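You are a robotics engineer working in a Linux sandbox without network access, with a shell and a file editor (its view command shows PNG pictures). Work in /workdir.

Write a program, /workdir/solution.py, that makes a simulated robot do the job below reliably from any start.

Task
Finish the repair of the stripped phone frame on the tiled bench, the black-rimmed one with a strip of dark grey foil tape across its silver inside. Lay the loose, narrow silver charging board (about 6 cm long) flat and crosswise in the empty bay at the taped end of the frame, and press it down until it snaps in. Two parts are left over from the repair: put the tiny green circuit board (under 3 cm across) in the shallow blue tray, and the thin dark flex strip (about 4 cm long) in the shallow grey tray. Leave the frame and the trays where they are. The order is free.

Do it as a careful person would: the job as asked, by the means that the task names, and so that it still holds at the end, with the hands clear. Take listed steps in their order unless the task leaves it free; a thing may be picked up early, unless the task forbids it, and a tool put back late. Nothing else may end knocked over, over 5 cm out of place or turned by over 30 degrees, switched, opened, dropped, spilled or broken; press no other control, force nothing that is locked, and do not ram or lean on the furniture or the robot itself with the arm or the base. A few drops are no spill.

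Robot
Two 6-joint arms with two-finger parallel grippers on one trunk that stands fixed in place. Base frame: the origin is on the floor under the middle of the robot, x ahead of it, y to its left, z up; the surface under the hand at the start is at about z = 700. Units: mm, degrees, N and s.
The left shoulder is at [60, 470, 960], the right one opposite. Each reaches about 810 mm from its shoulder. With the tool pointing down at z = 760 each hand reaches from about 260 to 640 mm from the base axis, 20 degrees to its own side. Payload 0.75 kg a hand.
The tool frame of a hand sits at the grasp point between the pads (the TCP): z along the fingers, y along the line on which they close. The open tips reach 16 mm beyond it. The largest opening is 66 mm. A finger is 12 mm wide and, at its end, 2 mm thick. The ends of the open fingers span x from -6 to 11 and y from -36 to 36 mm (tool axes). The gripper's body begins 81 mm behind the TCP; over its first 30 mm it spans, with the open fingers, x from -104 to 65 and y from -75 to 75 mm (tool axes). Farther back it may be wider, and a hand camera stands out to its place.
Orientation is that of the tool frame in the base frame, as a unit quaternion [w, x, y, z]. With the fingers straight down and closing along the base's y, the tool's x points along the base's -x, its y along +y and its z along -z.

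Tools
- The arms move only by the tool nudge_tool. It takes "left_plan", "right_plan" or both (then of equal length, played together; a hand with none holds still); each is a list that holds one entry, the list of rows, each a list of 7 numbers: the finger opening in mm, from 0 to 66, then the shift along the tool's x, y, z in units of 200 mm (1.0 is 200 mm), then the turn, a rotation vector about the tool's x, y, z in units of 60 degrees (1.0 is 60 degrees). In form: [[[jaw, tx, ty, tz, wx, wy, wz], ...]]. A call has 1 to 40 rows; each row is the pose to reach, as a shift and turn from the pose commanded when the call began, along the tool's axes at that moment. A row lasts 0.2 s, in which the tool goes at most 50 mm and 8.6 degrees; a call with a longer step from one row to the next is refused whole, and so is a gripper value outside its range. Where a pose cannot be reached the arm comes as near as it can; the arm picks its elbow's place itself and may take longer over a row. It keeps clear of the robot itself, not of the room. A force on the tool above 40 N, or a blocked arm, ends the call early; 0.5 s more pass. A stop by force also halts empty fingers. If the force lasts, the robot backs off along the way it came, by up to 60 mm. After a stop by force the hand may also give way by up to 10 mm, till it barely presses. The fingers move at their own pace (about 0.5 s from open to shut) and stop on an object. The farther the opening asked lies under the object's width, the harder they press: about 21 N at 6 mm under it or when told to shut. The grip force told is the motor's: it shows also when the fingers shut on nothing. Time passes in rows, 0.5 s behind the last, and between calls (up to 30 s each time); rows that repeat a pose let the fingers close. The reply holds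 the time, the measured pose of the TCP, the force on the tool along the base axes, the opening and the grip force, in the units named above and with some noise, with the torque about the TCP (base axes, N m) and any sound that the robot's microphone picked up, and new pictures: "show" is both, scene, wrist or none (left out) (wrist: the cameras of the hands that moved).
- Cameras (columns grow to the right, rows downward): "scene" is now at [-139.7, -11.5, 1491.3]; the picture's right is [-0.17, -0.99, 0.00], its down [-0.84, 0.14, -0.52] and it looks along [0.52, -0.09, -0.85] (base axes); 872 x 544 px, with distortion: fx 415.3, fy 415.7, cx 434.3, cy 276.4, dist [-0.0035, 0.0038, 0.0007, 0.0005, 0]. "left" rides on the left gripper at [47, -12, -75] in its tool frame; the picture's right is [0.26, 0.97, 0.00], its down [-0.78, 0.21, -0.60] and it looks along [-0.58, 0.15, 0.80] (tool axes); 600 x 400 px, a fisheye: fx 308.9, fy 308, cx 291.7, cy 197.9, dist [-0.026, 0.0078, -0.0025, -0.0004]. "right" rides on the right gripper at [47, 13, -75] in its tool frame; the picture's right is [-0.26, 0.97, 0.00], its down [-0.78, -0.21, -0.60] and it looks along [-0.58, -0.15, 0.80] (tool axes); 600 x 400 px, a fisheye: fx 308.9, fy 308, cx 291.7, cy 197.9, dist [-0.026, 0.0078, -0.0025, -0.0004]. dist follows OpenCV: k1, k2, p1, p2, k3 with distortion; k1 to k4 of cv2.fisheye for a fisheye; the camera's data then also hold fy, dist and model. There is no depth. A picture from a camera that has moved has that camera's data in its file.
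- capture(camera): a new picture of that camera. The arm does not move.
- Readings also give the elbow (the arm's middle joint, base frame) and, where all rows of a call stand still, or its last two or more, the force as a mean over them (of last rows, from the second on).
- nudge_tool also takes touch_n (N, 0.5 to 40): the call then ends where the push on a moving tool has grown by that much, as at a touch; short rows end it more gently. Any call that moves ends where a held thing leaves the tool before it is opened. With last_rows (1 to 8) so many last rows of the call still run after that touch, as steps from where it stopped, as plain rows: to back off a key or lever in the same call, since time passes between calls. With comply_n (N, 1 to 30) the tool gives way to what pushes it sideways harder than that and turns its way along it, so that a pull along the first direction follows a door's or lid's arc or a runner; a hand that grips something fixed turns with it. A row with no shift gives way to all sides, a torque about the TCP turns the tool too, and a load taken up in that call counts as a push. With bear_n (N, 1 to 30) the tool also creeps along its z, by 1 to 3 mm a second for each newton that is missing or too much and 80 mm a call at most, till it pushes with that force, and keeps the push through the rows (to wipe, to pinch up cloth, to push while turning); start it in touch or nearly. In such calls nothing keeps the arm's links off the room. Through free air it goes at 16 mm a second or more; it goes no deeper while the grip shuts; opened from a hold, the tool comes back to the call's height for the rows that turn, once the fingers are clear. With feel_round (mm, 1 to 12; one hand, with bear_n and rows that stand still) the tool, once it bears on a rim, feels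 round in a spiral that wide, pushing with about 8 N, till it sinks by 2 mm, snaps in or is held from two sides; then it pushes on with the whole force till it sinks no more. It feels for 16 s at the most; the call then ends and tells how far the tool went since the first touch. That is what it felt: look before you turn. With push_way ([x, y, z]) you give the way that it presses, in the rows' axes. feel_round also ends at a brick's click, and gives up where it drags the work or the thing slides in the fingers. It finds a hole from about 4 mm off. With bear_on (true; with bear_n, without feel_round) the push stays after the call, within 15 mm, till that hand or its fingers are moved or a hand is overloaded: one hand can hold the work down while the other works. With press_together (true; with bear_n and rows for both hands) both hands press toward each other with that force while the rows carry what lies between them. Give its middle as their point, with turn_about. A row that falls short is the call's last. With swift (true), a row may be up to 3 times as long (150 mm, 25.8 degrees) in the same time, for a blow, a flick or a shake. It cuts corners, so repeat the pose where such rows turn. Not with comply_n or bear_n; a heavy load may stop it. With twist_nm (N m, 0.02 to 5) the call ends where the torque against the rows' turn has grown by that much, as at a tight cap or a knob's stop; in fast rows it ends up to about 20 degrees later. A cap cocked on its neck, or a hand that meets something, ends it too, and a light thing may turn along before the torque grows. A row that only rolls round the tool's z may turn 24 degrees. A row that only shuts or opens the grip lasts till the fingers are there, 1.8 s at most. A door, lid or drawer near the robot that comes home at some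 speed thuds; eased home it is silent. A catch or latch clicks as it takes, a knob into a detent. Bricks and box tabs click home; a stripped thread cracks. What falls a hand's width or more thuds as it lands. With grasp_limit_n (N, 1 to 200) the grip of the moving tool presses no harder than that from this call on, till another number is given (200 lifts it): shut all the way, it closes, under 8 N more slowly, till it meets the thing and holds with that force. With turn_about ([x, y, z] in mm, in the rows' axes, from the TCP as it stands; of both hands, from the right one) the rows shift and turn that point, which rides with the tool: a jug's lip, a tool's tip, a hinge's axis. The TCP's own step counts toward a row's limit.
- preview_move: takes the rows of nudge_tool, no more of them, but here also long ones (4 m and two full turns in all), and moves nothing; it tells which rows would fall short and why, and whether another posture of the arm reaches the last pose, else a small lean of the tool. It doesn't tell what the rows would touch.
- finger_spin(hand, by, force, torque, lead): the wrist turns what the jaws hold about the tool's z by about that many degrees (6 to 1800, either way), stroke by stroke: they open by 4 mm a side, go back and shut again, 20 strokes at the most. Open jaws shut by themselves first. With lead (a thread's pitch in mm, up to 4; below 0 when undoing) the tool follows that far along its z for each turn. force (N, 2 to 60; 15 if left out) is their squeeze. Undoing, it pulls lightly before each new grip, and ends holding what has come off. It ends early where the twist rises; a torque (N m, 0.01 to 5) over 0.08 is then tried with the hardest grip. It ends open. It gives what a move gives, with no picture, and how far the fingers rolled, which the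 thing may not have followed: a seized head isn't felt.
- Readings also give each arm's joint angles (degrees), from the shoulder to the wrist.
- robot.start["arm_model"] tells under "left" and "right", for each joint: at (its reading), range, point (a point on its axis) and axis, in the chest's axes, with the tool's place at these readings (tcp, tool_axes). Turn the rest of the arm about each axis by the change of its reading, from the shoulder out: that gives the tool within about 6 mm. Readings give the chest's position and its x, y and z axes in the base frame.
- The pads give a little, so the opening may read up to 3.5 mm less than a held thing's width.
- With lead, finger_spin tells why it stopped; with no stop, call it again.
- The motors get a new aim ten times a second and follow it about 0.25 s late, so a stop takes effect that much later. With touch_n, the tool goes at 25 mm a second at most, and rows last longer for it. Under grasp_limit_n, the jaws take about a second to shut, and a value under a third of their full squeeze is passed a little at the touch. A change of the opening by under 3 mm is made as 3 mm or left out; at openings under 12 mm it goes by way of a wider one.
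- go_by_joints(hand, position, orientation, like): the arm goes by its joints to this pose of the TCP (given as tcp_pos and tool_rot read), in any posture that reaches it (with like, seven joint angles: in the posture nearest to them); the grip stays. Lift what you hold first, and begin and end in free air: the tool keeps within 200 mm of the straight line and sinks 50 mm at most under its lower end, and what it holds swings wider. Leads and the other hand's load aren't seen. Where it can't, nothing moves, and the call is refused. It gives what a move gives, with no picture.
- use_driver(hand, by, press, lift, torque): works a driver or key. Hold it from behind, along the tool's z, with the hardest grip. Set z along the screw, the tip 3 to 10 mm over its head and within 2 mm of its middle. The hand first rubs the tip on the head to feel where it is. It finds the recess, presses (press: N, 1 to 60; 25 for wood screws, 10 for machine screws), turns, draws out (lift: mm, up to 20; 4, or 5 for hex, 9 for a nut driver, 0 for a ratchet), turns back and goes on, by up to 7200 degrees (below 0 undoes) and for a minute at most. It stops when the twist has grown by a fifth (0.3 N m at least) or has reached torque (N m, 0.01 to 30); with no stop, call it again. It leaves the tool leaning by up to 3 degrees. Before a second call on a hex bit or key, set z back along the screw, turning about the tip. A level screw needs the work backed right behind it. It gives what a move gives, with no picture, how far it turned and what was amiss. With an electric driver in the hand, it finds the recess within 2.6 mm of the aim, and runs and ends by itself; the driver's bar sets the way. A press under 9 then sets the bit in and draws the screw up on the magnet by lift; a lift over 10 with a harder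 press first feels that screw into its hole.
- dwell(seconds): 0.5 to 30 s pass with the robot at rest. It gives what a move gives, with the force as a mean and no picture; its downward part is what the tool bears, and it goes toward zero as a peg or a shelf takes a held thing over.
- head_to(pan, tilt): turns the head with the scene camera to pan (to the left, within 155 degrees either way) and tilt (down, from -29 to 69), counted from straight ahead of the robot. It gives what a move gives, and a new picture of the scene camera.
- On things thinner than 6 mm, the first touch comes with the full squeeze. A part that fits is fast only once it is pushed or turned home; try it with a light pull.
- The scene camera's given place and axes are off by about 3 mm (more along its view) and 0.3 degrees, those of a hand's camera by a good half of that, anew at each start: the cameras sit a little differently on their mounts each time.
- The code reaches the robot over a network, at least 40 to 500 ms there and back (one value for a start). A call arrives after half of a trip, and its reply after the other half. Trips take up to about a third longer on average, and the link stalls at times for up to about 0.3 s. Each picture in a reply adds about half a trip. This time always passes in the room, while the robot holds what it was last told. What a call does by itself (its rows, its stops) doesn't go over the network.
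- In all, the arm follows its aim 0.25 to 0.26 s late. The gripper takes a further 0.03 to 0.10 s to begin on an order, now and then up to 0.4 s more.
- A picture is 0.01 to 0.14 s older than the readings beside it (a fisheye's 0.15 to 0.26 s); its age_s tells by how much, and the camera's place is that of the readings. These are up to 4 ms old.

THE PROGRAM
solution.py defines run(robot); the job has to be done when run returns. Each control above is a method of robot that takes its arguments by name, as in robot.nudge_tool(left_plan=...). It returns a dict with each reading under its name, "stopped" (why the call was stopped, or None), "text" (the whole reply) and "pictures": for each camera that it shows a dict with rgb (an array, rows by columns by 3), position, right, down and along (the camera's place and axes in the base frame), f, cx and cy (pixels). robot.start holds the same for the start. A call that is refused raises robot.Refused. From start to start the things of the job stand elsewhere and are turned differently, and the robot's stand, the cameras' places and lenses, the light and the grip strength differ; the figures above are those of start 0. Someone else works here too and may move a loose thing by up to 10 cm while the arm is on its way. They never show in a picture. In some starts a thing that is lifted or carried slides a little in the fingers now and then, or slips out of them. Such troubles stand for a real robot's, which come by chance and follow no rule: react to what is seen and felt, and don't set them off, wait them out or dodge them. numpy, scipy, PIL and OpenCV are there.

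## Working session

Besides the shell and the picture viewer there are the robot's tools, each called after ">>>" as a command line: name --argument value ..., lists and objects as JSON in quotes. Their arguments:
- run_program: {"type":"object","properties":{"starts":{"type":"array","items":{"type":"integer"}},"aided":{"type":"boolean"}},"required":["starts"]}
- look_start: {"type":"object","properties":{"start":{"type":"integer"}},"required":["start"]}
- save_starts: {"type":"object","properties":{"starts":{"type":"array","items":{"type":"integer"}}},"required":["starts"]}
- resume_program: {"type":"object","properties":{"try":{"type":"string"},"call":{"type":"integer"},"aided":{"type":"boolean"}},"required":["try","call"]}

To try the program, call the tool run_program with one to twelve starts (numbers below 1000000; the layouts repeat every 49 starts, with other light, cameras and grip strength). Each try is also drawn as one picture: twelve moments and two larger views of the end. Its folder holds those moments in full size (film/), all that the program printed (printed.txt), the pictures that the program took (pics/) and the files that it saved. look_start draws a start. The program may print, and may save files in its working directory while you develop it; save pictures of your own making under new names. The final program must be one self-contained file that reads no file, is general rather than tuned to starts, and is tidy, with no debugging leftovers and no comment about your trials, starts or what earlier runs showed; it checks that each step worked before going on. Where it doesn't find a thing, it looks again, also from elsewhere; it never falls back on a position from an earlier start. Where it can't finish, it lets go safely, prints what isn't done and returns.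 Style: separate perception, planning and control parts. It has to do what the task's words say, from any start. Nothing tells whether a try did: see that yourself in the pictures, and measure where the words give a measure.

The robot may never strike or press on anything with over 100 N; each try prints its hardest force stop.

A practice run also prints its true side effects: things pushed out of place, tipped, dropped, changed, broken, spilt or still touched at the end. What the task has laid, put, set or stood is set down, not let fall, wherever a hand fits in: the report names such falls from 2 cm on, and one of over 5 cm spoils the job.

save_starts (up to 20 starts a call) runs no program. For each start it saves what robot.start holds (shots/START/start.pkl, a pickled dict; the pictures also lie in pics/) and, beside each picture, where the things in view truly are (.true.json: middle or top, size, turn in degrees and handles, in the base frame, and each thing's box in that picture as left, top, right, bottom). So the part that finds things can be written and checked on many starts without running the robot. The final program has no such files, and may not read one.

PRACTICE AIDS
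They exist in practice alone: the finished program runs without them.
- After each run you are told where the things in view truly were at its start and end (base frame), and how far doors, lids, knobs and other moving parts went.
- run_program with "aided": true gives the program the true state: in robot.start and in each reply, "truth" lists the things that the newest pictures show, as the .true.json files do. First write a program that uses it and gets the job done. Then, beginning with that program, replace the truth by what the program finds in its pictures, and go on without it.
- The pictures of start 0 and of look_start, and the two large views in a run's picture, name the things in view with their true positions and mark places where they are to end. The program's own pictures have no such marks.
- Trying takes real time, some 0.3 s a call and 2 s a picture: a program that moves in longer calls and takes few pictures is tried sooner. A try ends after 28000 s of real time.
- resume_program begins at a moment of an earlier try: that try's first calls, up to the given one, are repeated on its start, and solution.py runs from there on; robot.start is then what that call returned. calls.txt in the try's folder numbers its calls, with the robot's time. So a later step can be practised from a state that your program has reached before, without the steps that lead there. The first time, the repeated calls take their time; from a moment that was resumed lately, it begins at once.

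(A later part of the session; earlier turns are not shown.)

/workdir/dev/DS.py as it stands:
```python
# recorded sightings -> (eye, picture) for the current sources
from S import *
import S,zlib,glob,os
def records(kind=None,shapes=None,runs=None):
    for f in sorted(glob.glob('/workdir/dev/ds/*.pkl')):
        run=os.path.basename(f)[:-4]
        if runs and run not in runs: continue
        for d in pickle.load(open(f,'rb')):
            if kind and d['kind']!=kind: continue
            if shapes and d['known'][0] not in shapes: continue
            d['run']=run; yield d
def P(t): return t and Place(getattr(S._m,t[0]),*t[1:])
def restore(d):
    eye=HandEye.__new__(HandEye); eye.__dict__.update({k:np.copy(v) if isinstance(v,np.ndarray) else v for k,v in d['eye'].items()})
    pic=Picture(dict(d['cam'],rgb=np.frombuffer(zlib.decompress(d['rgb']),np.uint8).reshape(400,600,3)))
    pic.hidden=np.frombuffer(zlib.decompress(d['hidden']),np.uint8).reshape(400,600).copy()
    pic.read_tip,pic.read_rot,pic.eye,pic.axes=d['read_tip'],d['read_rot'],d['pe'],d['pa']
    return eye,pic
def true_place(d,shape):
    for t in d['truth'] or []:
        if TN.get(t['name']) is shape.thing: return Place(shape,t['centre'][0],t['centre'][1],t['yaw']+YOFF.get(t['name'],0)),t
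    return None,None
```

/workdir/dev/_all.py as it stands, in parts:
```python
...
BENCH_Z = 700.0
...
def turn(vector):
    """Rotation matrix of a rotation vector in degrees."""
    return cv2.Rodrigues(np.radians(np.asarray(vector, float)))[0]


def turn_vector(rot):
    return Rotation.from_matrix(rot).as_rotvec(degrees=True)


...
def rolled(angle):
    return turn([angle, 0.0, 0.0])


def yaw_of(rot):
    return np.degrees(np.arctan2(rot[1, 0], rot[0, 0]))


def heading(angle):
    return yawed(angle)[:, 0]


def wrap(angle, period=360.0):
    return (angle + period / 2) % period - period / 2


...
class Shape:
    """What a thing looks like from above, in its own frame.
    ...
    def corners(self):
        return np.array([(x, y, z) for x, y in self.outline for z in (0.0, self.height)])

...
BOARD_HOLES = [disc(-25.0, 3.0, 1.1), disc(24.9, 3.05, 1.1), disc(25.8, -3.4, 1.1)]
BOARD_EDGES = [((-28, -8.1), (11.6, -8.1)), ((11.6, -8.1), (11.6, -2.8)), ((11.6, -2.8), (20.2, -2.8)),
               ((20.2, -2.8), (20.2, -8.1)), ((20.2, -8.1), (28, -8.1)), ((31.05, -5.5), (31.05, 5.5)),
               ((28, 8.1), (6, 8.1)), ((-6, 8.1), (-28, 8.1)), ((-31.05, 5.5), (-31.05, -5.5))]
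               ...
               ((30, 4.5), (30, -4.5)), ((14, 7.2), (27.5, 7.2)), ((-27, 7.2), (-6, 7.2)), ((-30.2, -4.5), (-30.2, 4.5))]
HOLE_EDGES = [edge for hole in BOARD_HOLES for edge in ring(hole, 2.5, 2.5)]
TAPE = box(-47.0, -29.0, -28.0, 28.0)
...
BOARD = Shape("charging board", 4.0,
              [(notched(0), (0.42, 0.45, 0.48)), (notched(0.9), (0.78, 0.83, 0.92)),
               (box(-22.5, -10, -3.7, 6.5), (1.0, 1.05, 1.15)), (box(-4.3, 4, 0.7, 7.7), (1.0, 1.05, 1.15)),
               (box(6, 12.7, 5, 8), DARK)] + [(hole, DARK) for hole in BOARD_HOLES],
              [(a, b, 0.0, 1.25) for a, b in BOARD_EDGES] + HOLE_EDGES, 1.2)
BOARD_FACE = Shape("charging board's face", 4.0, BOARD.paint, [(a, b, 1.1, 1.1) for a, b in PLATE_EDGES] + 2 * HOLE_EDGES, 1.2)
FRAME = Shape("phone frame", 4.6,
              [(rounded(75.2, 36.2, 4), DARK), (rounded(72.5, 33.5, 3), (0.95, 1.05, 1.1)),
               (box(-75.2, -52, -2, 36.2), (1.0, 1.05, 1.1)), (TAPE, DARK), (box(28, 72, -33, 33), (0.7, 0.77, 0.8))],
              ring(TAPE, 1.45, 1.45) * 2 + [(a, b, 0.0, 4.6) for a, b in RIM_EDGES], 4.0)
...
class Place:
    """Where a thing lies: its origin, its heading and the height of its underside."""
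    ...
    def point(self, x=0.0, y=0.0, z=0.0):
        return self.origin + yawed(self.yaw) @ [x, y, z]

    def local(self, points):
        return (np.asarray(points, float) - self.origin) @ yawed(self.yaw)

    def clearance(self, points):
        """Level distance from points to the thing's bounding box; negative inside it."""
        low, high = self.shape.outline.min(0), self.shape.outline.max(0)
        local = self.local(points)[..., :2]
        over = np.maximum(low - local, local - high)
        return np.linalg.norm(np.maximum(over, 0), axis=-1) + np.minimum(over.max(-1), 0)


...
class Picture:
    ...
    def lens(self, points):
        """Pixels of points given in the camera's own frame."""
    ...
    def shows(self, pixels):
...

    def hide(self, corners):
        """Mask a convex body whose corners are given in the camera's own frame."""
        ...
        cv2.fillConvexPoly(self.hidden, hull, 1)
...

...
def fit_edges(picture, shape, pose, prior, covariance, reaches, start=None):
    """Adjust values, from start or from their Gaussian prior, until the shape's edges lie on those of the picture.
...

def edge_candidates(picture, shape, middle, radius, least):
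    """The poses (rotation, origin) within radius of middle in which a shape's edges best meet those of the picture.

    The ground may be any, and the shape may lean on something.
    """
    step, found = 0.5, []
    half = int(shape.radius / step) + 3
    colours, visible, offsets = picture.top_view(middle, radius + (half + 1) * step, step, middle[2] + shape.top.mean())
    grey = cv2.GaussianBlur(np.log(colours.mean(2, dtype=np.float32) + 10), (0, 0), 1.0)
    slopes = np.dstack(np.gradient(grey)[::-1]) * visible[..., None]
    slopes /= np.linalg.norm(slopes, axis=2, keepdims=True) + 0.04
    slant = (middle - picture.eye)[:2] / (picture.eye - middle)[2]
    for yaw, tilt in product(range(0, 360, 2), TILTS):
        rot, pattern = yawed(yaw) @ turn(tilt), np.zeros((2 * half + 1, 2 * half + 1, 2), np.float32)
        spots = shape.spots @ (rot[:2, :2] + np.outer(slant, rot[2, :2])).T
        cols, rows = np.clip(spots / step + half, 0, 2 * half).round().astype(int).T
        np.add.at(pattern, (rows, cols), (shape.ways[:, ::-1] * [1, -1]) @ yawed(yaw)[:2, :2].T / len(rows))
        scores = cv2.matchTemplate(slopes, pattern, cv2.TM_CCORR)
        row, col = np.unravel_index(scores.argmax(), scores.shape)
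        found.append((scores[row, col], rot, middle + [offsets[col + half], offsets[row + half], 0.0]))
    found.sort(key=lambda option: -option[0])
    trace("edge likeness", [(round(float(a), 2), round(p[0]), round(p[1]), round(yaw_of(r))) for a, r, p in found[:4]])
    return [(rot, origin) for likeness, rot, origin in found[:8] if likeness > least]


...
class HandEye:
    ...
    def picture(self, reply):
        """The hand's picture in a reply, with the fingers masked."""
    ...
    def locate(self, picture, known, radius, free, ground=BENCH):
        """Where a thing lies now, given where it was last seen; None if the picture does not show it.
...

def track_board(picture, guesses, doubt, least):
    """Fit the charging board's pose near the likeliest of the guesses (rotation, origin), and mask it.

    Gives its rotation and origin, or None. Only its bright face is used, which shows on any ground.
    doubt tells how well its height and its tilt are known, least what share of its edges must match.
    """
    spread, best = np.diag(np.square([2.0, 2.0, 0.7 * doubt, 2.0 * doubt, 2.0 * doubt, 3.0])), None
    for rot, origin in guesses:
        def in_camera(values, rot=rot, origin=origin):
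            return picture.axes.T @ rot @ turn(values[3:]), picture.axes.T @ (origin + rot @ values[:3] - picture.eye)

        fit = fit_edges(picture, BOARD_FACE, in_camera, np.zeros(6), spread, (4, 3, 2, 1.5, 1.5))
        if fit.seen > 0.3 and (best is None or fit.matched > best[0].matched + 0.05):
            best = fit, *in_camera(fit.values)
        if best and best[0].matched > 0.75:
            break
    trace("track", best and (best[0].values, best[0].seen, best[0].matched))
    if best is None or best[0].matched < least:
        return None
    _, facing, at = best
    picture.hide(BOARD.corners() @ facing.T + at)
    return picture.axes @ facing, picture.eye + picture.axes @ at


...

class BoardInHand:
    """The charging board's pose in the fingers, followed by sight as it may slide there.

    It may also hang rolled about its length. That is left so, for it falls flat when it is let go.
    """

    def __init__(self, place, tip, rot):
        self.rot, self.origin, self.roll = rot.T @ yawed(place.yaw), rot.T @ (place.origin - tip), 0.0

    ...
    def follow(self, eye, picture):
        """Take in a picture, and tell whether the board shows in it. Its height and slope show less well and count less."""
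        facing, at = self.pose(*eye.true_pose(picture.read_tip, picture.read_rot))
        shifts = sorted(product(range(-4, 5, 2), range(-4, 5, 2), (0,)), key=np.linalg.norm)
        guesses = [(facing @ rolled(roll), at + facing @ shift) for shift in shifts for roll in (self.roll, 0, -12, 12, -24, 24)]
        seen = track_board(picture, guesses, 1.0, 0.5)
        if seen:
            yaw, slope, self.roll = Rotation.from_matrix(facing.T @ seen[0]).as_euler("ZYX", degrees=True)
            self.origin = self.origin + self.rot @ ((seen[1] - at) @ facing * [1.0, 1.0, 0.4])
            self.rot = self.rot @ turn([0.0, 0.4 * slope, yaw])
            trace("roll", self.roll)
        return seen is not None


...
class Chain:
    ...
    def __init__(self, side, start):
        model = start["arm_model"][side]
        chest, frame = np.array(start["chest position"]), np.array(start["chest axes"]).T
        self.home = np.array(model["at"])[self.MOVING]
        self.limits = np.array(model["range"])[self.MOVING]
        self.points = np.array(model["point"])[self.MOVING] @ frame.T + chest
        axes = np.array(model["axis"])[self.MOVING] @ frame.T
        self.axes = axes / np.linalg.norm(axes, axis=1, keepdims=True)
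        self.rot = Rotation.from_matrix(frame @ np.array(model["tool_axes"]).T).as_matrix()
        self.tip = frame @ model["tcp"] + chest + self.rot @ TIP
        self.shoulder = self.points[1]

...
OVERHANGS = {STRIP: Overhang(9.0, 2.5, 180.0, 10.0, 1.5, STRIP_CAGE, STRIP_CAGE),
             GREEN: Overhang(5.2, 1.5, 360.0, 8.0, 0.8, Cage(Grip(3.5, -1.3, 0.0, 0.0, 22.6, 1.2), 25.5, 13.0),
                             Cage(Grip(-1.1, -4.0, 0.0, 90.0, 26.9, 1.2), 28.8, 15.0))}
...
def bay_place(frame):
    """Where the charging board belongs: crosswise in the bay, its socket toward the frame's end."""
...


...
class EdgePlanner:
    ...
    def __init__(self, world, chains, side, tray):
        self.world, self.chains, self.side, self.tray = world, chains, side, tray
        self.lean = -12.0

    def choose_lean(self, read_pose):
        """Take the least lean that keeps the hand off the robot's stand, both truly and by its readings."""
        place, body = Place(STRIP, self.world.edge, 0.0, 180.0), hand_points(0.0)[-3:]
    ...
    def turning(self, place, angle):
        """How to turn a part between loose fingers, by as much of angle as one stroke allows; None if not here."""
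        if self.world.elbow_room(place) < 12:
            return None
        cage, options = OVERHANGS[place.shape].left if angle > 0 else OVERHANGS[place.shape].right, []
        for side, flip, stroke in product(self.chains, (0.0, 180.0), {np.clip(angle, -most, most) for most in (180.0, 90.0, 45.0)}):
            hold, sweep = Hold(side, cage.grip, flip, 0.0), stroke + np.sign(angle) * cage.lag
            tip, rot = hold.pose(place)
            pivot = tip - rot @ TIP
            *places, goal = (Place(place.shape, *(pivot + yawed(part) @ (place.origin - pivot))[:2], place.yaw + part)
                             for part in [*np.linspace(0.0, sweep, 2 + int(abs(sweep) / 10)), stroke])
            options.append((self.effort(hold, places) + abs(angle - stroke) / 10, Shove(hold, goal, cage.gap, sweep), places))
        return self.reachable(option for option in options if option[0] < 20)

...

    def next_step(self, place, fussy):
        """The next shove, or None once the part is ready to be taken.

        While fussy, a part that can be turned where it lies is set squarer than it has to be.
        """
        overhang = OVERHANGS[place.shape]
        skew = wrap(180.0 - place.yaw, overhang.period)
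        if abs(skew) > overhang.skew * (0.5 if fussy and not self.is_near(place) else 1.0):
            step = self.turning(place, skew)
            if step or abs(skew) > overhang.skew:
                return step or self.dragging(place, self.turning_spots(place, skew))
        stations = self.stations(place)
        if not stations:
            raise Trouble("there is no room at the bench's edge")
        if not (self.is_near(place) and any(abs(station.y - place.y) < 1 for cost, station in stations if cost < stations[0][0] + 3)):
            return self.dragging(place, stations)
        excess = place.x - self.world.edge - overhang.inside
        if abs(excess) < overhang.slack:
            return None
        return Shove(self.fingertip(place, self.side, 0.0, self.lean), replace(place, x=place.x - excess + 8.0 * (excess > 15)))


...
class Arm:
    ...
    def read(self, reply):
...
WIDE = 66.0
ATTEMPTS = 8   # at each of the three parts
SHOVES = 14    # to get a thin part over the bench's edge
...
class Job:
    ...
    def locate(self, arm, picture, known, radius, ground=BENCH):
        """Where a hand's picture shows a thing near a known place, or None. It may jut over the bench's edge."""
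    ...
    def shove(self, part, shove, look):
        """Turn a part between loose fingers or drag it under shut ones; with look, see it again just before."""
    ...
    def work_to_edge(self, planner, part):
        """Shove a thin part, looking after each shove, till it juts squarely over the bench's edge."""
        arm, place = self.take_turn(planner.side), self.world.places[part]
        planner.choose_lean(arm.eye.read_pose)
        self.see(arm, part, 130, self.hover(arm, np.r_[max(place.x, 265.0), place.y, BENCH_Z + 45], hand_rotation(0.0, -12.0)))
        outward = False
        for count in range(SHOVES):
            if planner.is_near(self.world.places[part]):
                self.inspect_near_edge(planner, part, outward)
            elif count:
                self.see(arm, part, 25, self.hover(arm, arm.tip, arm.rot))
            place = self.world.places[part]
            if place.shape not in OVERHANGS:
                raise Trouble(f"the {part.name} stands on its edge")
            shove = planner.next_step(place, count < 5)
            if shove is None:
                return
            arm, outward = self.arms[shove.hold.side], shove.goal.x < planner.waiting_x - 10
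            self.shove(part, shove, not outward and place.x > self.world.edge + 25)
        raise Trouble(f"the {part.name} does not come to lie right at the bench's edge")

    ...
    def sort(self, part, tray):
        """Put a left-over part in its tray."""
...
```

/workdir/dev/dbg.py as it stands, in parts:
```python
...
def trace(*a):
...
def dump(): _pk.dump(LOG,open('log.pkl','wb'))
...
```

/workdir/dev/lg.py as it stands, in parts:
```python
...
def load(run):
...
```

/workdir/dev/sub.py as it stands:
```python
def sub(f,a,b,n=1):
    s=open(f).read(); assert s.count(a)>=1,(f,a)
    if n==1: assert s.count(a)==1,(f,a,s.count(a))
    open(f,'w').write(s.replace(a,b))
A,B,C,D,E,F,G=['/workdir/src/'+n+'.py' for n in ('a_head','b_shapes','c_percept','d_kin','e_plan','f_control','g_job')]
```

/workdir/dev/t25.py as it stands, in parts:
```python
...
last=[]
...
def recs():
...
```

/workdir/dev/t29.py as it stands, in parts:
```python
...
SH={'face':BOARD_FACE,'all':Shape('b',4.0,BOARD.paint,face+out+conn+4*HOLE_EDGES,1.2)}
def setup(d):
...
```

```bash
cd /workdir/dev; cat > t33.py <<'E'
import glob,pickle,numpy as np
for d in sorted(glob.glob('/workdir/runs/04[123]_*')):
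    L=pickle.load(open(d+'/log.pkl','rb')); out=[]
    for side in ('left','right'):
        J=np.array([r[side+'_joint angles'] for n,k,r in L]); P=np.array([r[side+'_tcp_pos'] for n,k,r in L])
        i=J[:,5].argmin()
        if J[i,5]<14 or np.abs(J[:,4]).max()>60: out.append(f"{side[0]} j5min {J[i,5]:.0f} at {P[i].round()} |j4|max {np.abs(J[:,4]).max():.0f} |j6| {np.abs(J[:,6]).max():.0f}")
    if out: print(d[-11:],*out)
E
python3 t33.py
```

```text
043_start24 r j5min 7 at [ 457. -121.  744.] |j4|max 47 |j6| 176
043_start29 l j5min 29 at [315. 213. 715.] |j4|max 61 |j6| 87
```

```bash
cd /workdir/dev; python3 - <<'E'
from sub import *
sub(D,"""        self.limits = np.array(model["range"])[self.MOVING]
""","""        self.limits = np.array(model["range"], float)[self.MOVING]
        self.limits[4, 0] = 5.0   # in a straight wrist the joints swing wide for a small turn of the hand
""")
sub(E,"""        self.lean = -12.0

""","""        self.lean = -12.0
        self.last_turn, self.extra_lag = None, 0.0

""")
sub(E,"""stroke + np.sign(angle) * cage.lag""","""stroke + np.sign(angle) * (cage.lag + self.extra_lag)""")
sub(E,"""    def next_step(self, place, fussy):""","""    def learn(self, before, shove, after):
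        \"\"\"Sweep farther from now on if a part has lagged so much behind the fingers that it hardly turned.\"\"\"
        stroke = wrap(shove.goal.yaw - before.yaw)
        short = np.sign(stroke) * wrap(shove.goal.yaw - after.yaw, 180.0)
        if shove.gap and (max(4.0, 0.45 * abs(stroke)) < short < 25 or short < -4):
            self.extra_lag = np.clip(self.extra_lag + short, 0.0, 25.0)

    def next_step(self, place, fussy):""")
sub(E,"""        self.last_turn, self.extra_lag = None, 0.0
""","""        self.extra_lag = 0.0
""")
sub(G,"""        outward = False
        for count in range(SHOVES):""","""        outward, shove = False, None
        for count in range(SHOVES):""")
sub(G,"""            place = self.world.places[part]
            if place.shape not in OVERHANGS:""","""            before, place = place, self.world.places[part]
            if shove:
                planner.learn(before, shove, place)
            if place.shape not in OVERHANGS:""")
sub(G,"ATTEMPTS = 8   # at","ATTEMPTS = 12  # at")
E
python3 t11.py > /tmp/plans1.txt; diff /tmp/plans0.txt /tmp/plans1.txt | grep '^>' ; ls -la /tmp/t29.pkl
```

```text
> 6  | 10.3 ('l',90,0,-25) j5 [26,33]->(310,-120,30) | 2.2 ('r',90,0,0) j5 [40,52]
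> 8  | 18.0 ('l',0,180,-25) j5 [27,35]
> 20  | 8.2 ('l',90,0,-25) j5 [26,37]
> 24  | 16.4 ('l',90,0,-10) j5 [44,47]->(310,-40,0) | 13.3 ('r',0,180,0) j5 [50,59]
> 25  | 2.4 ('l',90,0,-5) j5 [33,55]ls: cannot access '/tmp/t29.pkl': No such file or directory
```

```bash
while pgrep -f t29.py >/dev/null; do sleep 10; done; cat /tmp/t29.out; ls -la /tmp/t29.pkl
```

```text
Still running in the background as job /tmp/bash_jobs.1000/65050d597cc7 (pid 13946).
```

```bash
ps aux | grep t29 | head -5 | cut -c1-150; ls -la /tmp/t29.pkl; uptime
```

```text
agent    14537  0.0  0.0   4320  2692 ?        S    13:31   0:00 grep t29
 13:31:16 up 16:27,  0 users,  load average: 2.07, 2.02, 2.00ls: cannot access '/tmp/t29.pkl': No such file or directory
```

```bash
cd /workdir/dev; cat > t34.py <<'E'
# features of fitted candidates
from t29 import *
HC=np.array([np.mean(h,0) for h in BOARD_HOLES])
def holes(pic,R,o):
    ring=np.array([heading(a)[:2] for a in range(0,360,45)])
    pts=np.concatenate([HC[:,None],HC[:,None]+1.9*ring],1); pts=np.dstack([pts,np.full(pts.shape[:2],1.2)])
    at=pic.lens(pts@R.T+o); g=np.log(map_coordinates(pic.grey,[at[...,1],at[...,0]],order=1,mode='nearest')+10)
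    ok=pic.shows(at.reshape(-1,2)).reshape(3,9).all(1)
    return np.where(ok,np.sort(g[:,1:],1)[:,1]-g[:,0],np.nan)
def feats(a):
    d,C=a; pic,T,mid,rad=setup(d); out={}
    spread=np.diag(np.square([2,2,1.75,5,5,3.]))
    for k in SH:
        kept=[]
        for like,rot,origin in C[k]:
            if all(np.linalg.norm(origin-o)>2.5 or abs(wrap(yaw_of(rot)-yaw_of(r)))>5 or np.linalg.norm(rot[:,2]-r[:,2])>0.1 for _,r,o in kept): kept.append((like,rot,origin))
        rows=[]
        for like,rot,origin in kept[:12]:
            def cam(v): return pic.axes.T@rot@turn(v[3:]),pic.axes.T@(origin+rot@v[:3]-pic.eye)
            f=fit_edges(pic,SH[k],cam,np.zeros(6),spread,(4,3,2,1.5,1.5)); R,o=cam(f.values)
            g=fit_edges(pic,SH['face' if k=='all' else 'all'],cam,np.zeros(6),spread,(1.5,),f.values)
            W,O=pic.axes@R,pic.eye+pic.axes@o
            # error as seen along the ray, at the true height
            p=O+W@[0,4,1.3]; tp=T.point(0,4,1.3); p2=pic.eye+(p-pic.eye)*(tp[2]-pic.eye[2])/(p[2]-pic.eye[2])
            rows.append([like,f.matched,g.matched,f.seen,*holes(pic,R,o),np.hypot(*(p-tp)[:2]),np.hypot(*(p2-tp)[:2]),abs(wrap(yaw_of(W)-T.yaw))])
        out[k]=np.array(rows)
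    return (d['run'],d['call'],d['kind'],pic.eye[2]-700,true_place(d,BOARD)[1]['tilt']),out
if __name__=='__main__':
    with mp.Pool(2) as p: R=p.map(feats,list(zip(recs(),pickle.load(open('/tmp/t29.pkl','rb')))),1)
    pickle.dump(R,open('/tmp/t34.pkl','wb'))
E
while [ ! -f /tmp/t29.pkl ]; do sleep 5; done; sleep 2; time python3 t34.py
```

```text
real	0m54.231s
user	1m44.757s
sys	0m1.867s
```

```bash
cd /workdir/dev; cat > t35.py <<'E'
import pickle,numpy as np,collections,warnings
warnings.simplefilter('ignore'); np.set_printoptions(precision=2,suppress=True,linewidth=200)
R=pickle.load(open('/tmp/t34.pkl','rb'))
right=lambda A:(np.minimum(A[:,7],A[:,8])<4.2)&(A[:,9]<8)
for k in ('face','all'):
    P=[r for r in R if r[0][2]!='absent']
    print(k,'first right rank',sorted(collections.Counter(int(np.argmax(right(r[1][k]))) if right(r[1][k]).any() else -1 for r in P).items()))
    A=np.vstack([r[1][k] for r in R]); ok=right(A); far=(A[:,8]>6)|(A[:,9]>15)
    H=np.clip(A[:,4:7],-0.1,0.25); hm=np.nanmean(H,1); hmin=np.nanmin(H,1)
    for n,v in (('like',A[:,0]),('m',A[:,1]),('m2',A[:,2]),('hmean',hm),('hmin',hmin)):
        print(' ',n,'right',np.nanpercentile(v[ok],[2,10,50]),'wrong',np.nanpercentile(v[far],[50,90,99,100]))
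    for wh in (0,1,2,4):
      for wl in (0,1):
        sc=lambda A:np.where(A[:,3]>0.3,A[:,1]+wl*A[:,0]+wh*np.nan_to_num(np.nanmean(np.clip(A[:,4:7],-0.05,0.15),1)),0)
        best=[(r[0][2],sc(r[1][k]).max(),right(r[1][k])[sc(r[1][k]).argmax()]) for r in R]
        ab=np.array([b[1] for b in best if b[0]=='absent']); th=np.percentile(ab,99)
        g=np.array([b[1] for b in best if b[0]!='absent' and b[2]]); w=np.array([b[1] for b in best if b[0]!='absent' and not b[2]])
        print('  wh',wh,'wl',wl,'absent',np.percentile(ab,[50,90,99,100]),'right',len(g),(g>th).sum(),np.percentile(g,[1,5,25]),'wrong',len(w),(w>th).sum())
E
python3 t35.py
```

```text
face first right rank [(-1, 4), (0, 280), (1, 7), (2, 2), (5, 1)]
  like right [0.31 0.35 0.47] wrong [0.35 0.42 0.49 0.58]
  m right [0.26 0.34 0.57] wrong [0.38 0.5  0.67 0.8 ]
  m2 right [0.21 0.26 0.43] wrong [0.25 0.35 0.46 0.57]
  hmean right [-0.1  -0.02  0.13] wrong [-0.02  0.07  0.15  0.25]
  hmin right [-0.1  -0.1  -0.04] wrong [-0.1  -0.02  0.08  0.25]
  wh 0 wl 0 absent [0.53 0.68 0.79 0.8 ] right 285 77 [0.57 0.59 0.68] wrong 9 0
  wh 0 wl 1 absent [0.9  1.05 1.12 1.14] right 286 253 [1.   1.06 1.21] wrong 8 3
  wh 1 wl 0 absent [0.54 0.7  0.85 0.87] right 285 148 [0.56 0.65 0.78] wrong 9 0
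  wh 1 wl 1 absent [0.9  1.1  1.2  1.21] right 285 253 [1.04 1.1  1.31] wrong 9 2
  wh 2 wl 0 absent [0.53 0.75 1.   1.02] right 281 129 [0.57 0.68 0.9 ] wrong 13 0
  wh 2 wl 1 absent [0.89 1.16 1.29 1.36] right 284 243 [1.02 1.12 1.41] wrong 10 2
  wh 4 wl 0 absent [0.57 0.92 1.3  1.32] right 280 116 [0.59 0.74 1.13] wrong 14 0
  wh 4 wl 1 absent [0.9  1.34 1.57 1.66] right 281 228 [1.03 1.22 1.63] wrong 13 1
all first right rank [(-1, 9), (0, 255), (1, 15), (2, 4), (3, 2), (5, 2), (6, 2), (7, 1), (8, 1), (9, 1), (10, 2)]
  like right [0.2  0.22 0.27] wrong [0.23 0.28 0.33 0.38]
  m right [0.25 0.3  0.47] wrong [0.27 0.39 0.5  0.65]
  m2 right [0.24 0.31 0.55] wrong [0.29 0.42 0.54 0.74]
  hmean right [-0.09  0.02  0.15] wrong [-0.01  0.11  0.18  0.25]
  hmin right [-0.1  -0.1  -0.02] wrong [-0.1  -0.01  0.11  0.25]
  wh 0 wl 0 absent [0.36 0.46 0.59 0.65] right 279 150 [0.33 0.42 0.53] wrong 15 0
  wh 0 wl 1 absent [0.58 0.7  0.82 0.84] right 279 206 [0.57 0.68 0.81] wrong 15 1
  wh 1 wl 0 absent [0.36 0.48 0.55 0.66] right 277 245 [0.38 0.48 0.65] wrong 17 2
  wh 1 wl 1 absent [0.58 0.73 0.84 0.87] right 278 234 [0.6  0.72 0.94] wrong 16 2
  wh 2 wl 0 absent [0.38 0.55 0.63 0.81] right 274 239 [0.41 0.52 0.77] wrong 20 3
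  wh 2 wl 1 absent [0.6  0.78 0.93 1.02] right 275 233 [0.62 0.77 1.07] wrong 19 2
  wh 4 wl 0 absent [0.45 0.71 0.93 1.11] right 262 222 [0.47 0.71 1.06] wrong 32 3
  wh 4 wl 1 absent [0.65 0.94 1.17 1.32] right 265 227 [0.68 0.93 1.33] wrong 29 3
```

```bash
cd /workdir/dev; cat > t36.py <<'E'
import pickle,numpy as np,collections,warnings
warnings.simplefilter('ignore'); np.set_printoptions(precision=2,suppress=True,linewidth=200)
R=pickle.load(open('/tmp/t34.pkl','rb')); k='face'
right=lambda A:(np.minimum(A[:,7],A[:,8])<4.2)&(A[:,9]<8)
R=[r for r in R if not(r[0][2]=='absent' and ((r[1][k][:,8]<40).any() or r[0][4]>90 and 0))]
hm=lambda A:np.nan_to_num(np.nanmean(np.clip(A[:,4:7],-0.05,0.2),1))
for w in [(1,1,0,0),(1,0,1,0),(1,1,1,0),(2,1,1,0),(1,1,0,.5),(1,1,0,1),(1,1,1,1),(1,0,1,1),(2,1,1,1),(2,1,2,1),(0,0,1,1),(0,1,1,1),(2,1,0,1)]:
    sc=lambda A:np.where(A[:,3]>0.3,(A[:,:3]@w[:3]+w[3]*hm(A))*np.minimum(1,0.6+0.5*A[:,3]),0)
    best=[(r[0][2],sc(r[1][k]).max(),right(r[1][k])[sc(r[1][k]).argmax()]) for r in R]
    ab=np.array([b[1] for b in best if b[0]=='absent']); th=np.percentile(ab,98)
    g=np.array([b[1] for b in best if b[0]!='absent' and b[2]]); x=np.array([b[1] for b in best if b[0]!='absent' and not b[2]])
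    print(w,len(ab),'absent',np.percentile(ab,[50,90,98,100]),'right',len(g),(g>th).sum(),np.percentile(g,[1,5,25]),'wrong',len(x),(x>th).sum())
w=(1,1,1,1)
for r in R:
    A=r[1][k]; s=A[:,:3]@w[:3]+hm(A); i=s.argmax()
    if r[0][2]=='absent' and s[i]>1.42 or r[0][2]!='absent' and (s[i]<1.45 or not right(A)[i]): print(r[0][:3],round(r[0][3]),r[0][4],s[i].round(2),A[i,[0,1,2,3,7,8,9]])
E
python3 t36.py
```

```text
(1, 1, 0, 0) 109 absent [0.86 1.04 1.11 1.13] right 286 251 [1.   1.06 1.21] wrong 8 3
(1, 0, 1, 0) 109 absent [0.67 0.81 0.88 0.9 ] right 286 276 [0.82 0.91 1.05] wrong 8 5
(1, 1, 1, 0) 109 absent [1.2  1.41 1.44 1.54] right 287 279 [1.38 1.5  1.73] wrong 7 4
(2, 1, 1, 0) 109 absent [1.52 1.85 1.99 2.02] right 287 268 [1.82 1.95 2.26] wrong 7 3
(1, 1, 0, 0.5) 109 absent [0.85 1.06 1.15 1.18] right 286 258 [1.03 1.08 1.27] wrong 8 2
(1, 1, 0, 1) 109 absent [0.85 1.09 1.2  1.24] right 285 254 [1.04 1.11 1.32] wrong 9 2
(1, 1, 1, 1) 109 absent [1.19 1.44 1.54 1.59] right 285 271 [1.45 1.57 1.87] wrong 9 4
(1, 0, 1, 1) 109 absent [0.67 0.86 0.96 1.01] right 286 270 [0.86 0.94 1.19] wrong 8 4
(2, 1, 1, 1) 109 absent [1.5  1.89 2.07 2.12] right 285 263 [1.86 2.01 2.37] wrong 9 4
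(2, 1, 2, 1) 109 absent [1.83 2.24 2.4  2.49] right 286 273 [2.29 2.46 2.91] wrong 8 4
(0, 0, 1, 1) 109 absent [0.34 0.43 0.47 0.62] right 284 273 [0.41 0.5  0.66] wrong 10 4
(0, 1, 1, 1) 109 absent [0.85 1.01 1.1  1.14] right 286 271 [0.95 1.08 1.34] wrong 8 4
(2, 1, 0, 1) 109 absent [1.22 1.55 1.74 1.79] right 285 236 [1.48 1.57 1.84] wrong 9 2
('44_12', 114, 'absent') 139 16 1.57 [  0.56   0.56   0.33   1.   127.55 129.29   7.05]
('44_12', 161, 'view') 99 22 1.43 [0.43 0.57 0.48 1.   0.3  1.93 0.54]
('44_17', 122, 'absent') 121 174 1.54 [  0.32   0.64   0.39   0.67 121.65 121.8   75.35]
('44_17', 128, 'absent') 138 174 1.51 [  0.26   0.72   0.38   0.39 126.18 130.87 101.59]
('44_25', 126, 'absent') 145 0 1.55 [  0.34   0.5    0.5    0.57 116.67 115.49  70.3 ]
('44_28', 32, 'absent') 135 22 1.49 [  0.49   0.57   0.34   1.   123.93 127.43 155.07]
('44_28', 34, 'absent') 181 22 1.52 [  0.43   0.64   0.37   1.   123.97 127.71 154.71]
('44_28', 192, 'absent') 135 8 1.52 [  0.5    0.58   0.32   1.   129.55 135.22 178.68]
('44_28', 196, 'absent') 138 8 1.53 [  0.33   0.75   0.42   0.51 129.56 134.61 179.4 ]
('44_3', 86, 'absent') 181 0 1.45 [  0.27   0.7    0.45   0.48 100.06 102.86  82.06]
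('44_3', 198, 'absent') 120 0 1.55 [  0.25   0.8    0.55   0.43  90.66  89.47 165.72]
('44_9', 136, 'view') 139 4 1.46 [0.44 0.55 0.36 1.   4.95 4.9  9.73]
('47_14', 82, 'view') 137 8 1.14 [0.4  0.44 0.31 1.   3.2  1.9  0.25]
('47_14', 136, 'absent') 126 0 1.48 [  0.45   0.61   0.36   1.   139.12 145.65  26.55]
('47_14', 184, 'absent') 117 180 1.59 [  0.48   0.65   0.42   1.   145.3  151.99 170.88]
('47_20', 182, 'view') 97 15 1.65 [ 0.51  0.65  0.55  1.   10.15 10.52  0.55]
('47_20', 182, 'absent') 97 15 1.5 [ 0.57  0.54  0.32  0.98 69.46 69.88 67.42]
('47_20', 204, 'near') 76 15 1.17 [ 0.44  0.46  0.32  0.97  6.71  4.17 11.26]
('47_20', 214, 'view') 88 4 1.9 [0.53 0.72 0.56 1.   6.62 5.9  2.71]
('47_20', 214, 'absent') 88 4 1.42 [  0.31   0.7    0.46   0.44 130.82 132.61  48.41]
('47_20', 218, 'absent') 178 4 1.43 [  0.27   0.78   0.43   0.39 125.38 126.11 131.06]
('47_24', 58, 'absent') 135 2 1.46 [  0.45   0.6    0.36   1.   111.19 111.27 166.87]
('47_24', 130, 'absent') 111 0 1.54 [  0.53   0.58   0.33   1.   128.45 134.42   9.27]
('47_24', 132, 'absent') 137 0 1.44 [  0.46   0.57   0.35   1.   129.38 135.7    7.52]
('47_24', 136, 'absent') 136 0 1.46 [  0.25   0.71   0.41   0.44 124.36 127.88 166.42]
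('47_5', 53, 'view') 105 12 1.46 [0.42 0.61 0.47 1.   3.8  0.99 8.59]
('47_5', 69, 'near') 83 12 1.26 [ 0.4   0.55  0.35  0.87  7.4   4.41 10.87]
('47_5', 196, 'view') 87 13 1.31 [0.39 0.57 0.4  1.   9.8  6.97 0.43]
('47_5', 196, 'absent') 87 13 1.61 [  0.35   0.71   0.35   0.51  90.59  84.69 124.54]
('47_5', 199, 'view') 130 13 1.74 [0.51 0.61 0.51 1.   4.92 2.64 8.07]
('47_5', 202, 'view') 183 13 1.67 [0.52 0.62 0.37 1.   9.56 7.89 4.28]
('47_9', 135, 'view') 138 19 1.35 [0.45 0.58 0.37 1.   0.92 0.21 0.83]
```

```bash
cd /workdir/dev; cat t23.py; ls ds | tr '\n' ' '; cat mkds.py | head -50
```

```text
# board on the frame from the close frame sightings
from DS import *
last=[]
S._m.trace=lambda *a: last.append(a)
for d in records('locate',['FRAME'],sys.argv[1:]):
    if d['radius']!=25: continue
    eye,pic=restore(d); known=P(d['known']); last.clear()
    T,t=true_place(d,BOARD); fr=true_place(d,FRAME)[0]
    if not T or not fr or fr.clearance(T.origin)>0: continue
    f=eye.locate(pic,known,25,lambda p:abs(wrap(p.yaw-known.yaw))<60)
    if not f: print(d['run'],d['call'],'no frame'); continue
    q=locate_on_frame(pic,bay_place(f).origin,25)
    like=[a[1][0][0] for a in last if a[0]=='edge likeness'][0]; tk=[a[1] for a in last if a[0]=='track'][0]
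    tb=bay_place(fr); tl=tb.local(T.origin)
    print(d['run'],d['call'],'h%.0f'%(pic.eye[2]-700),'like',like,tk and 'seen %.2f m %.2f'%tk[1:],q and (bay_place(f).local(q.origin).round(1),round(wrap(q.yaw-f.yaw-90))),'T',tl[:2].round(1),round(wrap(T.yaw-tb.yaw)),t['foot_top_z'],t['tilt'])
37_10.pkl 37_11.pkl 37_13.pkl 37_5.pkl 37_7.pkl 37_8.pkl 38_15.pkl 38_16.pkl 38_17.pkl 38_18.pkl 38_2.pkl 38_49.pkl 38_9.pkl 41_0.pkl 41_1.pkl 41_12.pkl 41_14.pkl 41_17.pkl 41_19.pkl 41_2.pkl 41_3.pkl 41_4.pkl 41_6.pkl a.log b.log # replay runs with their own solution.py and record the inputs of each locate / locate_on_frame / follow
import sys,types,pickle,os,numpy as np,zlib
from lg import load,rundir
class End(BaseException): pass
class Fake:
    class Refused(Exception): pass
    def __init__(s,run): s.L=load(run); s.start=s.L[0][2]; s.i=0
    def __getattr__(s,n):
        def g(**kw):
            s.i+=1
            if s.i>=len(s.L) or s.L[s.i][0]!=n: raise End(s.i,n)
            return s.L[s.i][2]
        return g
for run in sys.argv[1:]:
    if os.path.exists(f'ds/{run}.pkl'): continue
    m=types.ModuleType('sol'); sys.modules['sol']=m
    exec(open(rundir(run)+'/solution.py').read(),m.__dict__)
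    for n in ('trace','tr','tinfo','terr'): setattr(m,n,lambda *a:'')
    m.dump=lambda:None; m.Spy=lambda r:r
    R=Fake(run); out=[]
    names={getattr(m,k):k for k in dir(m) if isinstance(getattr(m,k),m.Shape)}
    pl=lambda p: p and (names[p.shape],p.x,p.y,p.yaw,p.z)
    def state(eye,pic):
        return dict(call=R.i,eye={k:np.copy(v) if isinstance(v,np.ndarray) else v for k,v in eye.__dict__.items()},hidden=zlib.compress(pic.hidden.tobytes()),read_tip=pic.read_tip,read_rot=pic.read_rot,pe=pic.eye,pa=pic.axes,
            rgb=zlib.compress(pic.rgb.tobytes(),1),cam={k:v for k,v in R.L[R.i][2]['pictures'].get(eye.side,{}).items() if k!='rgb'},truth=R.L[R.i][2].get('truth'))
    loc=m.HandEye.locate
    def l2(self,picture,known,radius,free,ground=m.BENCH):
        d=state(self,picture); p=loc(self,picture,known,radius,free,ground)
        out.append(dict(d,kind='locate',known=pl(known),radius=radius,ground=ground,got=pl(p))); return p
    m.HandEye.locate=l2
    lof=m.HandEye.locate_on_frame
    def l3(self,picture,middle,radius):
        d=state(self,picture); p=lof(self,picture,middle,radius)
        out.append(dict(d,kind='on_frame',middle=middle,radius=radius,got=pl(p))); return p
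    m.HandEye.locate_on_frame=l3
    try: m.run(R); e='done'
    except End as x: e=x
    print(run,len(out),R.i,len(R.L),e,flush=True)
    pickle.dump(out,open(f'ds/{run}.pkl','wb'))
```

```bash
cd /workdir/dev; python3 - <<'E'
from sub import *
s=open(C).read(); a=s.index('def track_board'); b=s.index('class BoardInHand')
s=s[:a]+'''class BoardFit:
    """The charging board's pose, fitted near a guess by its bright face, which shows on any ground.

    doubt tells how well its height and its tilt are known.
    """

    def __init__(self, picture, rot, origin, doubt):
        def in_camera(values):
            return picture.axes.T @ rot @ turn(values[3:]), picture.axes.T @ (origin + rot @ values[:3] - picture.eye)

        self.picture, self.in_camera = picture, in_camera
        self.spread = np.diag(np.square([2.0, 2.0, 0.7 * doubt, 2.0 * doubt, 2.0 * doubt, 3.0]))
        self.face = fit_edges(picture, BOARD_FACE, in_camera, np.zeros(6), self.spread, (4, 3, 2, 1.5, 1.5))
        self.rot, self.origin = rot @ turn(self.face.values[3:]), origin + rot @ self.face.values[:3]

    def merit(self, likeness):
        """How well the likeness of the guess, the face and the dark rim around it bear the fit out."""
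        rim = fit_edges(self.picture, BOARD, self.in_camera, self.face.values, self.spread / 100, (1.5,))
        trace("merit", likeness, self.face.matched, rim.matched, self.face.seen)
        return (likeness + self.face.matched + rim.matched) * min(1.0, 0.55 + 0.6 * self.face.seen)

    def mask(self):
        self.picture.hide((BOARD.corners() @ self.rot.T + self.origin - self.picture.eye) @ self.picture.axes)


def locate_on_frame(picture, middle, radius):
    """Where the charging board lies on the frame or leans on it, within radius of middle; None if it does not show."""
    guesses = edge_candidates(picture, BOARD_FACE, np.r_[middle[:2], BENCH_Z + 2.5], radius, 12)
    fits = [(likeness, BoardFit(picture, rot, origin, 2.5)) for likeness, rot, origin in guesses]
    merit, fit = max(((fit.merit(likeness), fit) for likeness, fit in fits), key=lambda option: option[0])
    trace("track", merit, fit.face.values, fit.face.seen, fit.face.matched)
    return Place(BOARD, *fit.origin[:2], yaw_of(fit.rot), max(fit.origin[2], BENCH_Z + 1)) if merit > 1.3 else None


'''+s[b:]
open(C,'w').write(s)
sub(C,'''def edge_candidates(picture, shape, middle, radius, least):
    """The poses (rotation, origin) within radius of middle in which a shape's edges best meet those of the picture.

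    The ground may be any, and the shape may lean on something.''','''def edge_candidates(picture, shape, middle, radius, count):
    """The poses within radius of middle in which a shape's edges best meet those of the picture.

    Each comes as (likeness, rotation, origin). The ground may be any, and the shape may lean on something.''')
sub(C,'''    found.sort(key=lambda option: -option[0])
    trace("edge likeness", [(round(float(a), 2), round(p[0]), round(p[1]), round(yaw_of(r))) for a, r, p in found[:4]])
    return [(rot, origin) for likeness, rot, origin in found[:8] if likeness > least]
''','''    distinct = []
    for likeness, rot, origin in sorted(found, key=lambda option: -option[0])[:60]:
        if all(np.linalg.norm(origin - at) > 2.5 or np.linalg.norm(turn_vector(rot @ other.T)) > 5 for _, other, at in distinct):
            distinct.append((likeness, rot, origin))
    trace("edge likeness", [(round(float(a), 2), round(p[0]), round(p[1]), round(yaw_of(r))) for a, r, p in distinct[:4]])
    return distinct[:count]
''')
sub(C,'''        shifts = sorted(product(range(-4, 5, 2), range(-4, 5, 2), (0,)), key=np.linalg.norm)
        guesses = [(facing @ rolled(roll), at + facing @ shift) for shift in shifts for roll in (self.roll, 0, -12, 12, -24, 24)]
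        seen = track_board(picture, guesses, 1.0, 0.5)
        if seen:
            yaw, slope, self.roll = Rotation.from_matrix(facing.T @ seen[0]).as_euler("ZYX", degrees=True)
            self.origin = self.origin + self.rot @ ((seen[1] - at) @ facing * [1.0, 1.0, 0.4])
            self.rot = self.rot @ turn([0.0, 0.4 * slope, yaw])
            trace("roll", self.roll)
        return seen is not None
''','''        shifts, best = sorted(product(range(-4, 5, 2), range(-4, 5, 2), (0,)), key=np.linalg.norm), None
        for shift, roll in product(shifts, (self.roll, 0, -12, 12, -24, 24)):
            fit = BoardFit(picture, facing @ rolled(roll), at + facing @ shift, 1.0)
            if fit.face.seen > 0.3 and fit.face.matched > (best.face.matched + 0.05 if best else 0.5):
                best = fit
                if fit.face.matched > 0.75:
                    break
        if best:
            best.mask()
            yaw, slope, self.roll = Rotation.from_matrix(facing.T @ best.rot).as_euler("ZYX", degrees=True)
            self.origin = self.origin + self.rot @ ((best.origin - at) @ facing * [1.0, 1.0, 0.4])
            self.rot = self.rot @ turn([0.0, 0.4 * slope, yaw])
            trace("roll", self.roll, best.face.seen, best.face.matched)
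        return best is not None
''')
E
cat > t37.py <<'E'
# new locate_on_frame on cached candidates (ds2) and on boards in the bay (ds)
from t25 import *
def setup(d):
    eye,pic=restore(d); T=P(d['known'])
    return pic,T
def run_one(pic,guesses):
    out=[]
    for like,rot,origin in guesses:
        last.clear(); f=BoardFit(pic,rot,origin,2.5); f.merit(like); out.append((last[-1][1:],f.rot,f.origin))
    return out
def label(pic,T,out):
    rows=[]
    for ft,W,O in out:
        p=O+W@[0,4,1.3]; tp=T.point(0,4,1.3); p2=pic.eye+(p-pic.eye)*(tp[2]-pic.eye[2])/(p[2]-pic.eye[2])
        rows.append([*ft,0,0,0,np.hypot(*(p-tp)[:2]),np.hypot(*(p2-tp)[:2]),abs(wrap(yaw_of(W)-T.yaw))])
    return np.array(rows)
def a(x):
    d,C=x; pic,T=setup(d); kept=[]
    for like,rot,origin in C['face']:
        if all(np.linalg.norm(origin-o)>2.5 or np.linalg.norm(turn_vector(rot@r.T))>5 for _,r,o in kept): kept.append((like,rot,origin))
    return (d['run'],d['call'],d['kind'],pic.eye[2]-700,true_place(d,BOARD)[1]['tilt']),{'face':label(pic,T,run_one(pic,kept[:12]))}
def b(d):
    eye,pic=restore(d); known=P(d['known'])
    T,t=true_place(d,BOARD); fr=true_place(d,FRAME)[0]
    if not T or not fr or fr.clearance(T.origin)>0: return
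    f=eye.locate(pic,known,25,lambda p:abs(wrap(p.yaw-known.yaw))<60)
    if not f: return
    T=Place(BOARD,*f.point(*fr.local(T.origin)[:2])[:2],T.yaw-fr.yaw+f.yaw,t['centre'][2]-2.3)
    g=edge_candidates(pic,BOARD_FACE,np.r_[bay_place(f).origin[:2],702.5],25,12)
    return (d['run'],d['call'],'bay',pic.eye[2]-700,t['tilt']),{'face':label(pic,T,run_one(pic,g))}
if __name__=='__main__':
    with mp.Pool(2) as p:
        R=p.map(a,list(zip(recs(),pickle.load(open('/tmp/t29.pkl','rb')))),1)
        R+=[r for r in p.map(b,[d for d in records('locate',['FRAME']) if d['radius']==25],1) if r]
    pickle.dump(R,open('/tmp/t37.pkl','wb'))
E
time python3 t37.py; cat > t38.py <<'E'
import pickle,numpy as np
np.set_printoptions(precision=2,suppress=True,linewidth=200)
R=pickle.load(open('/tmp/t37.pkl','rb')); k='face'
right=lambda A:(np.minimum(A[:,7],A[:,8])<4.2)&(A[:,9]<8)
R=[r for r in R if not(r[0][2]=='absent' and ((r[1][k][:,8]<40).any()))]
for w in [(1,1,0),(1,1,1),(1,1,.5),(1,.5,.5),(1,1,.7),(2,1,1),(1,0,1)]:
    sc=lambda A:(A[:,:3]@w)*np.minimum(1,0.55+0.6*A[:,3])
    best=[(r[0][2],sc(r[1][k]).max(),right(r[1][k])[sc(r[1][k]).argmax()]) for r in R]
    ab=np.array([b[1] for b in best if b[0]=='absent']); th=np.percentile(ab,98); print(w,'absent',np.percentile(ab,[50,90,98,100]),end=' ')
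    for kinds in (('view','near'),('bay',)):
        g=np.array([b[1] for b in best if b[0] in kinds and b[2]]); x=np.array([b[1] for b in best if b[0] in kinds and not b[2]])
        print('| right',len(g),(g>th).sum(),np.percentile(g,[1,5,25]),'wrong',len(x),(x>th).sum(),end=' ')
    print()
E
python3 t38.py
```

```text
(1, 1, 0) absent [0.86 1.04 1.11 1.13] | right 286 252 [1.   1.06 1.21] wrong 8 3 | right 84 79 [0.97 1.11 1.23] wrong 5 0 
(1, 1, 1) absent [1.09 1.35 1.44 1.54] | right 287 259 [1.23 1.38 1.58] wrong 7 3 | right 84 83 [1.41 1.49 1.68] wrong 5 0 
(1, 1, 0.5) absent [0.99 1.19 1.26 1.33] | right 286 265 [1.13 1.21 1.41] wrong 8 3 | right 84 82 [1.22 1.34 1.46] wrong 5 0 
(1, 0.5, 0.5) absent [0.72 0.89 0.98 1.01] | right 286 261 [0.85 0.92 1.08] wrong 8 3 | right 84 81 [0.91 0.98 1.12] wrong 5 0 
(1, 1, 0.7) absent [1.03 1.25 1.32 1.41] | right 286 264 [1.18 1.28 1.48] wrong 8 3 | right 84 83 [1.33 1.4  1.54] wrong 5 0 
(2, 1, 1) absent [1.45 1.78 1.95 2.02] | right 286 261 [1.69 1.84 2.15] wrong 8 3 | right 84 81 [1.83 1.97 2.23] wrong 5 0 
(1, 0, 1) absent [0.61 0.8  0.85 0.89] | right 288 246 [0.67 0.77 0.92] wrong 6 4 | right 84 78 [0.68 0.82 1.  ] wrong 5 0 
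real	3m49.661s
user	7m31.584s
sys	0m2.721s
```

```bash
cd /workdir/dev; python3 - <<'E'
from sub import *
sub(B,'''FRAME = Shape("phone frame"''','''BOARD_MARKS = Shape("charging board's dark marks", 4.0, BOARD.paint,
                    [(a, b, 0.6, 1.2) for a, b in BOARD_EDGES + CONNECTOR_EDGES] + 4 * HOLE_EDGES, 1.2)
FRAME = Shape("phone frame"''')
sub(B,'''HOLE_EDGES = [''','''CONNECTOR_EDGES = [((6.2, 7), (6.2, 5.5)), ((6.6, 5.3), (12.3, 5.3))]
HOLE_EDGES = [''')
sub(C,'''the face and the dark rim around it bear the fit out."""
        rim = fit_edges(self.picture, BOARD, self.in_camera, self.face.values, self.spread / 100, (1.5,))
        trace("merit", likeness, self.face.matched, rim.matched, self.face.seen)
        return (likeness + self.face.matched + rim.matched)''','''the face and the dark marks on it bear the fit out."""
        marks = fit_edges(self.picture, BOARD_MARKS, self.in_camera, self.face.values, self.spread, (1.5,))
        trace("merit", likeness, self.face.matched, marks.matched, self.face.seen)
        return (likeness + self.face.matched + marks.matched)''')
E
time python3 t37.py; python3 t38.py
```

```text
(1, 1, 0) absent [0.86 1.04 1.11 1.13] | right 286 252 [1.   1.06 1.21] wrong 8 3 | right 84 79 [0.97 1.11 1.23] wrong 5 0 
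(1, 1, 1) absent [1.15 1.36 1.5  1.63] | right 285 266 [1.35 1.47 1.71] wrong 9 4 | right 84 83 [1.54 1.61 1.75] wrong 5 0 
(1, 1, 0.5) absent [1.01 1.2  1.29 1.38] | right 286 268 [1.19 1.26 1.46] wrong 8 3 | right 84 82 [1.25 1.38 1.49] wrong 5 0 
(1, 0.5, 0.5) absent [0.73 0.9  1.   1.06] | right 286 263 [0.9  0.96 1.13] wrong 8 3 | right 84 82 [0.95 1.05 1.14] wrong 5 0 
(1, 1, 0.7) absent [1.06 1.28 1.37 1.48] | right 285 266 [1.26 1.35 1.57] wrong 9 4 | right 84 83 [1.38 1.47 1.59] wrong 5 0 
(2, 1, 1) absent [1.47 1.81 1.99 2.11] | right 286 263 [1.8  1.93 2.25] wrong 8 3 | right 84 82 [1.9  2.11 2.27] wrong 5 0 
(1, 0, 1) absent [0.64 0.8  0.92 0.99] | right 286 262 [0.82 0.87 1.03] wrong 8 4 | right 84 79 [0.9  0.92 1.06] wrong 5 0 
real	4m2.843s
user	7m57.741s
sys	0m2.944s
```

```bash
cd /workdir/dev; cat >> t38.py <<'E'
w=(1,1,1)
for r in R:
    A=r[1][k]; s=sc(A); i=s.argmax()
    if r[0][2]=='bay' and (s[i]<1.5 or not right(A)[i]): print(r[0][:3],round(r[0][3]),r[0][4],s[i].round(2),A[i,[0,1,2,3,7,8,9]],right(A).any())
E
python3 t38.py | tail -n +8
```

```text
('37_11', 93, 'bay') 122 3 1.4 [0.37 0.53 0.62 0.63 0.83 1.36 0.79] True
('37_13', 84, 'bay') 122 0 1.19 [  0.33   0.46   0.4    0.83  10.25  10.12 172.99] False
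('38_17', 68, 'bay') 142 7 1.06 [  0.36   0.43   0.26   1.    33.66  33.7  136.35] False
('38_17', 70, 'bay') 119 7 1.08 [ 0.4   0.34  0.34  1.   53.14 49.9  53.98] False
('38_17', 72, 'bay') 105 7 0.85 [ 0.25  0.7   0.22  0.29 55.33 57.97 47.29] False
('38_17', 76, 'bay') 103 7 0.92 [ 0.25  0.71  0.31  0.3  54.99 57.51 47.12] False
```

```bash
cd /workdir/dev; python3 - <<'E'
from sub import *
sub(C,"if merit > 1.3 else None","if merit > 1.45 else None")
E
python3 - <<'E'
import sys; sys.path.insert(0,'/workdir/dev')
from DS import *
ims=[]
for run,calls in (('37_13',(84,)),('37_11',(93,))):
  for d in records('locate',['FRAME'],[run]):
    if d['call'] in calls:
        eye,pic=restore(d); ims.append(pic.rgb[...,::-1]); print(true_place(d,BOARD)[1])
cv2.imwrite('/tmp/v.png',cv2.resize(np.hstack(ims[:1]+ims[-1:]),None,fx=1.4,fy=1.4))
E
```

```text
{'name': 'charging board', 'centre': [383.0, -77.0, 704.0], 'size': [16.0, 62.0, 4.0], 'yaw': 64.0, 'tilt': 0, 'foot_top_z': [702.0, 706.0]}
{'name': 'charging board', 'centre': [454.0, -27.0, 705.0], 'size': [16.0, 62.0, 4.0], 'yaw': 57.0, 'tilt': 3, 'foot_top_z': [702.0, 709.0]}
```

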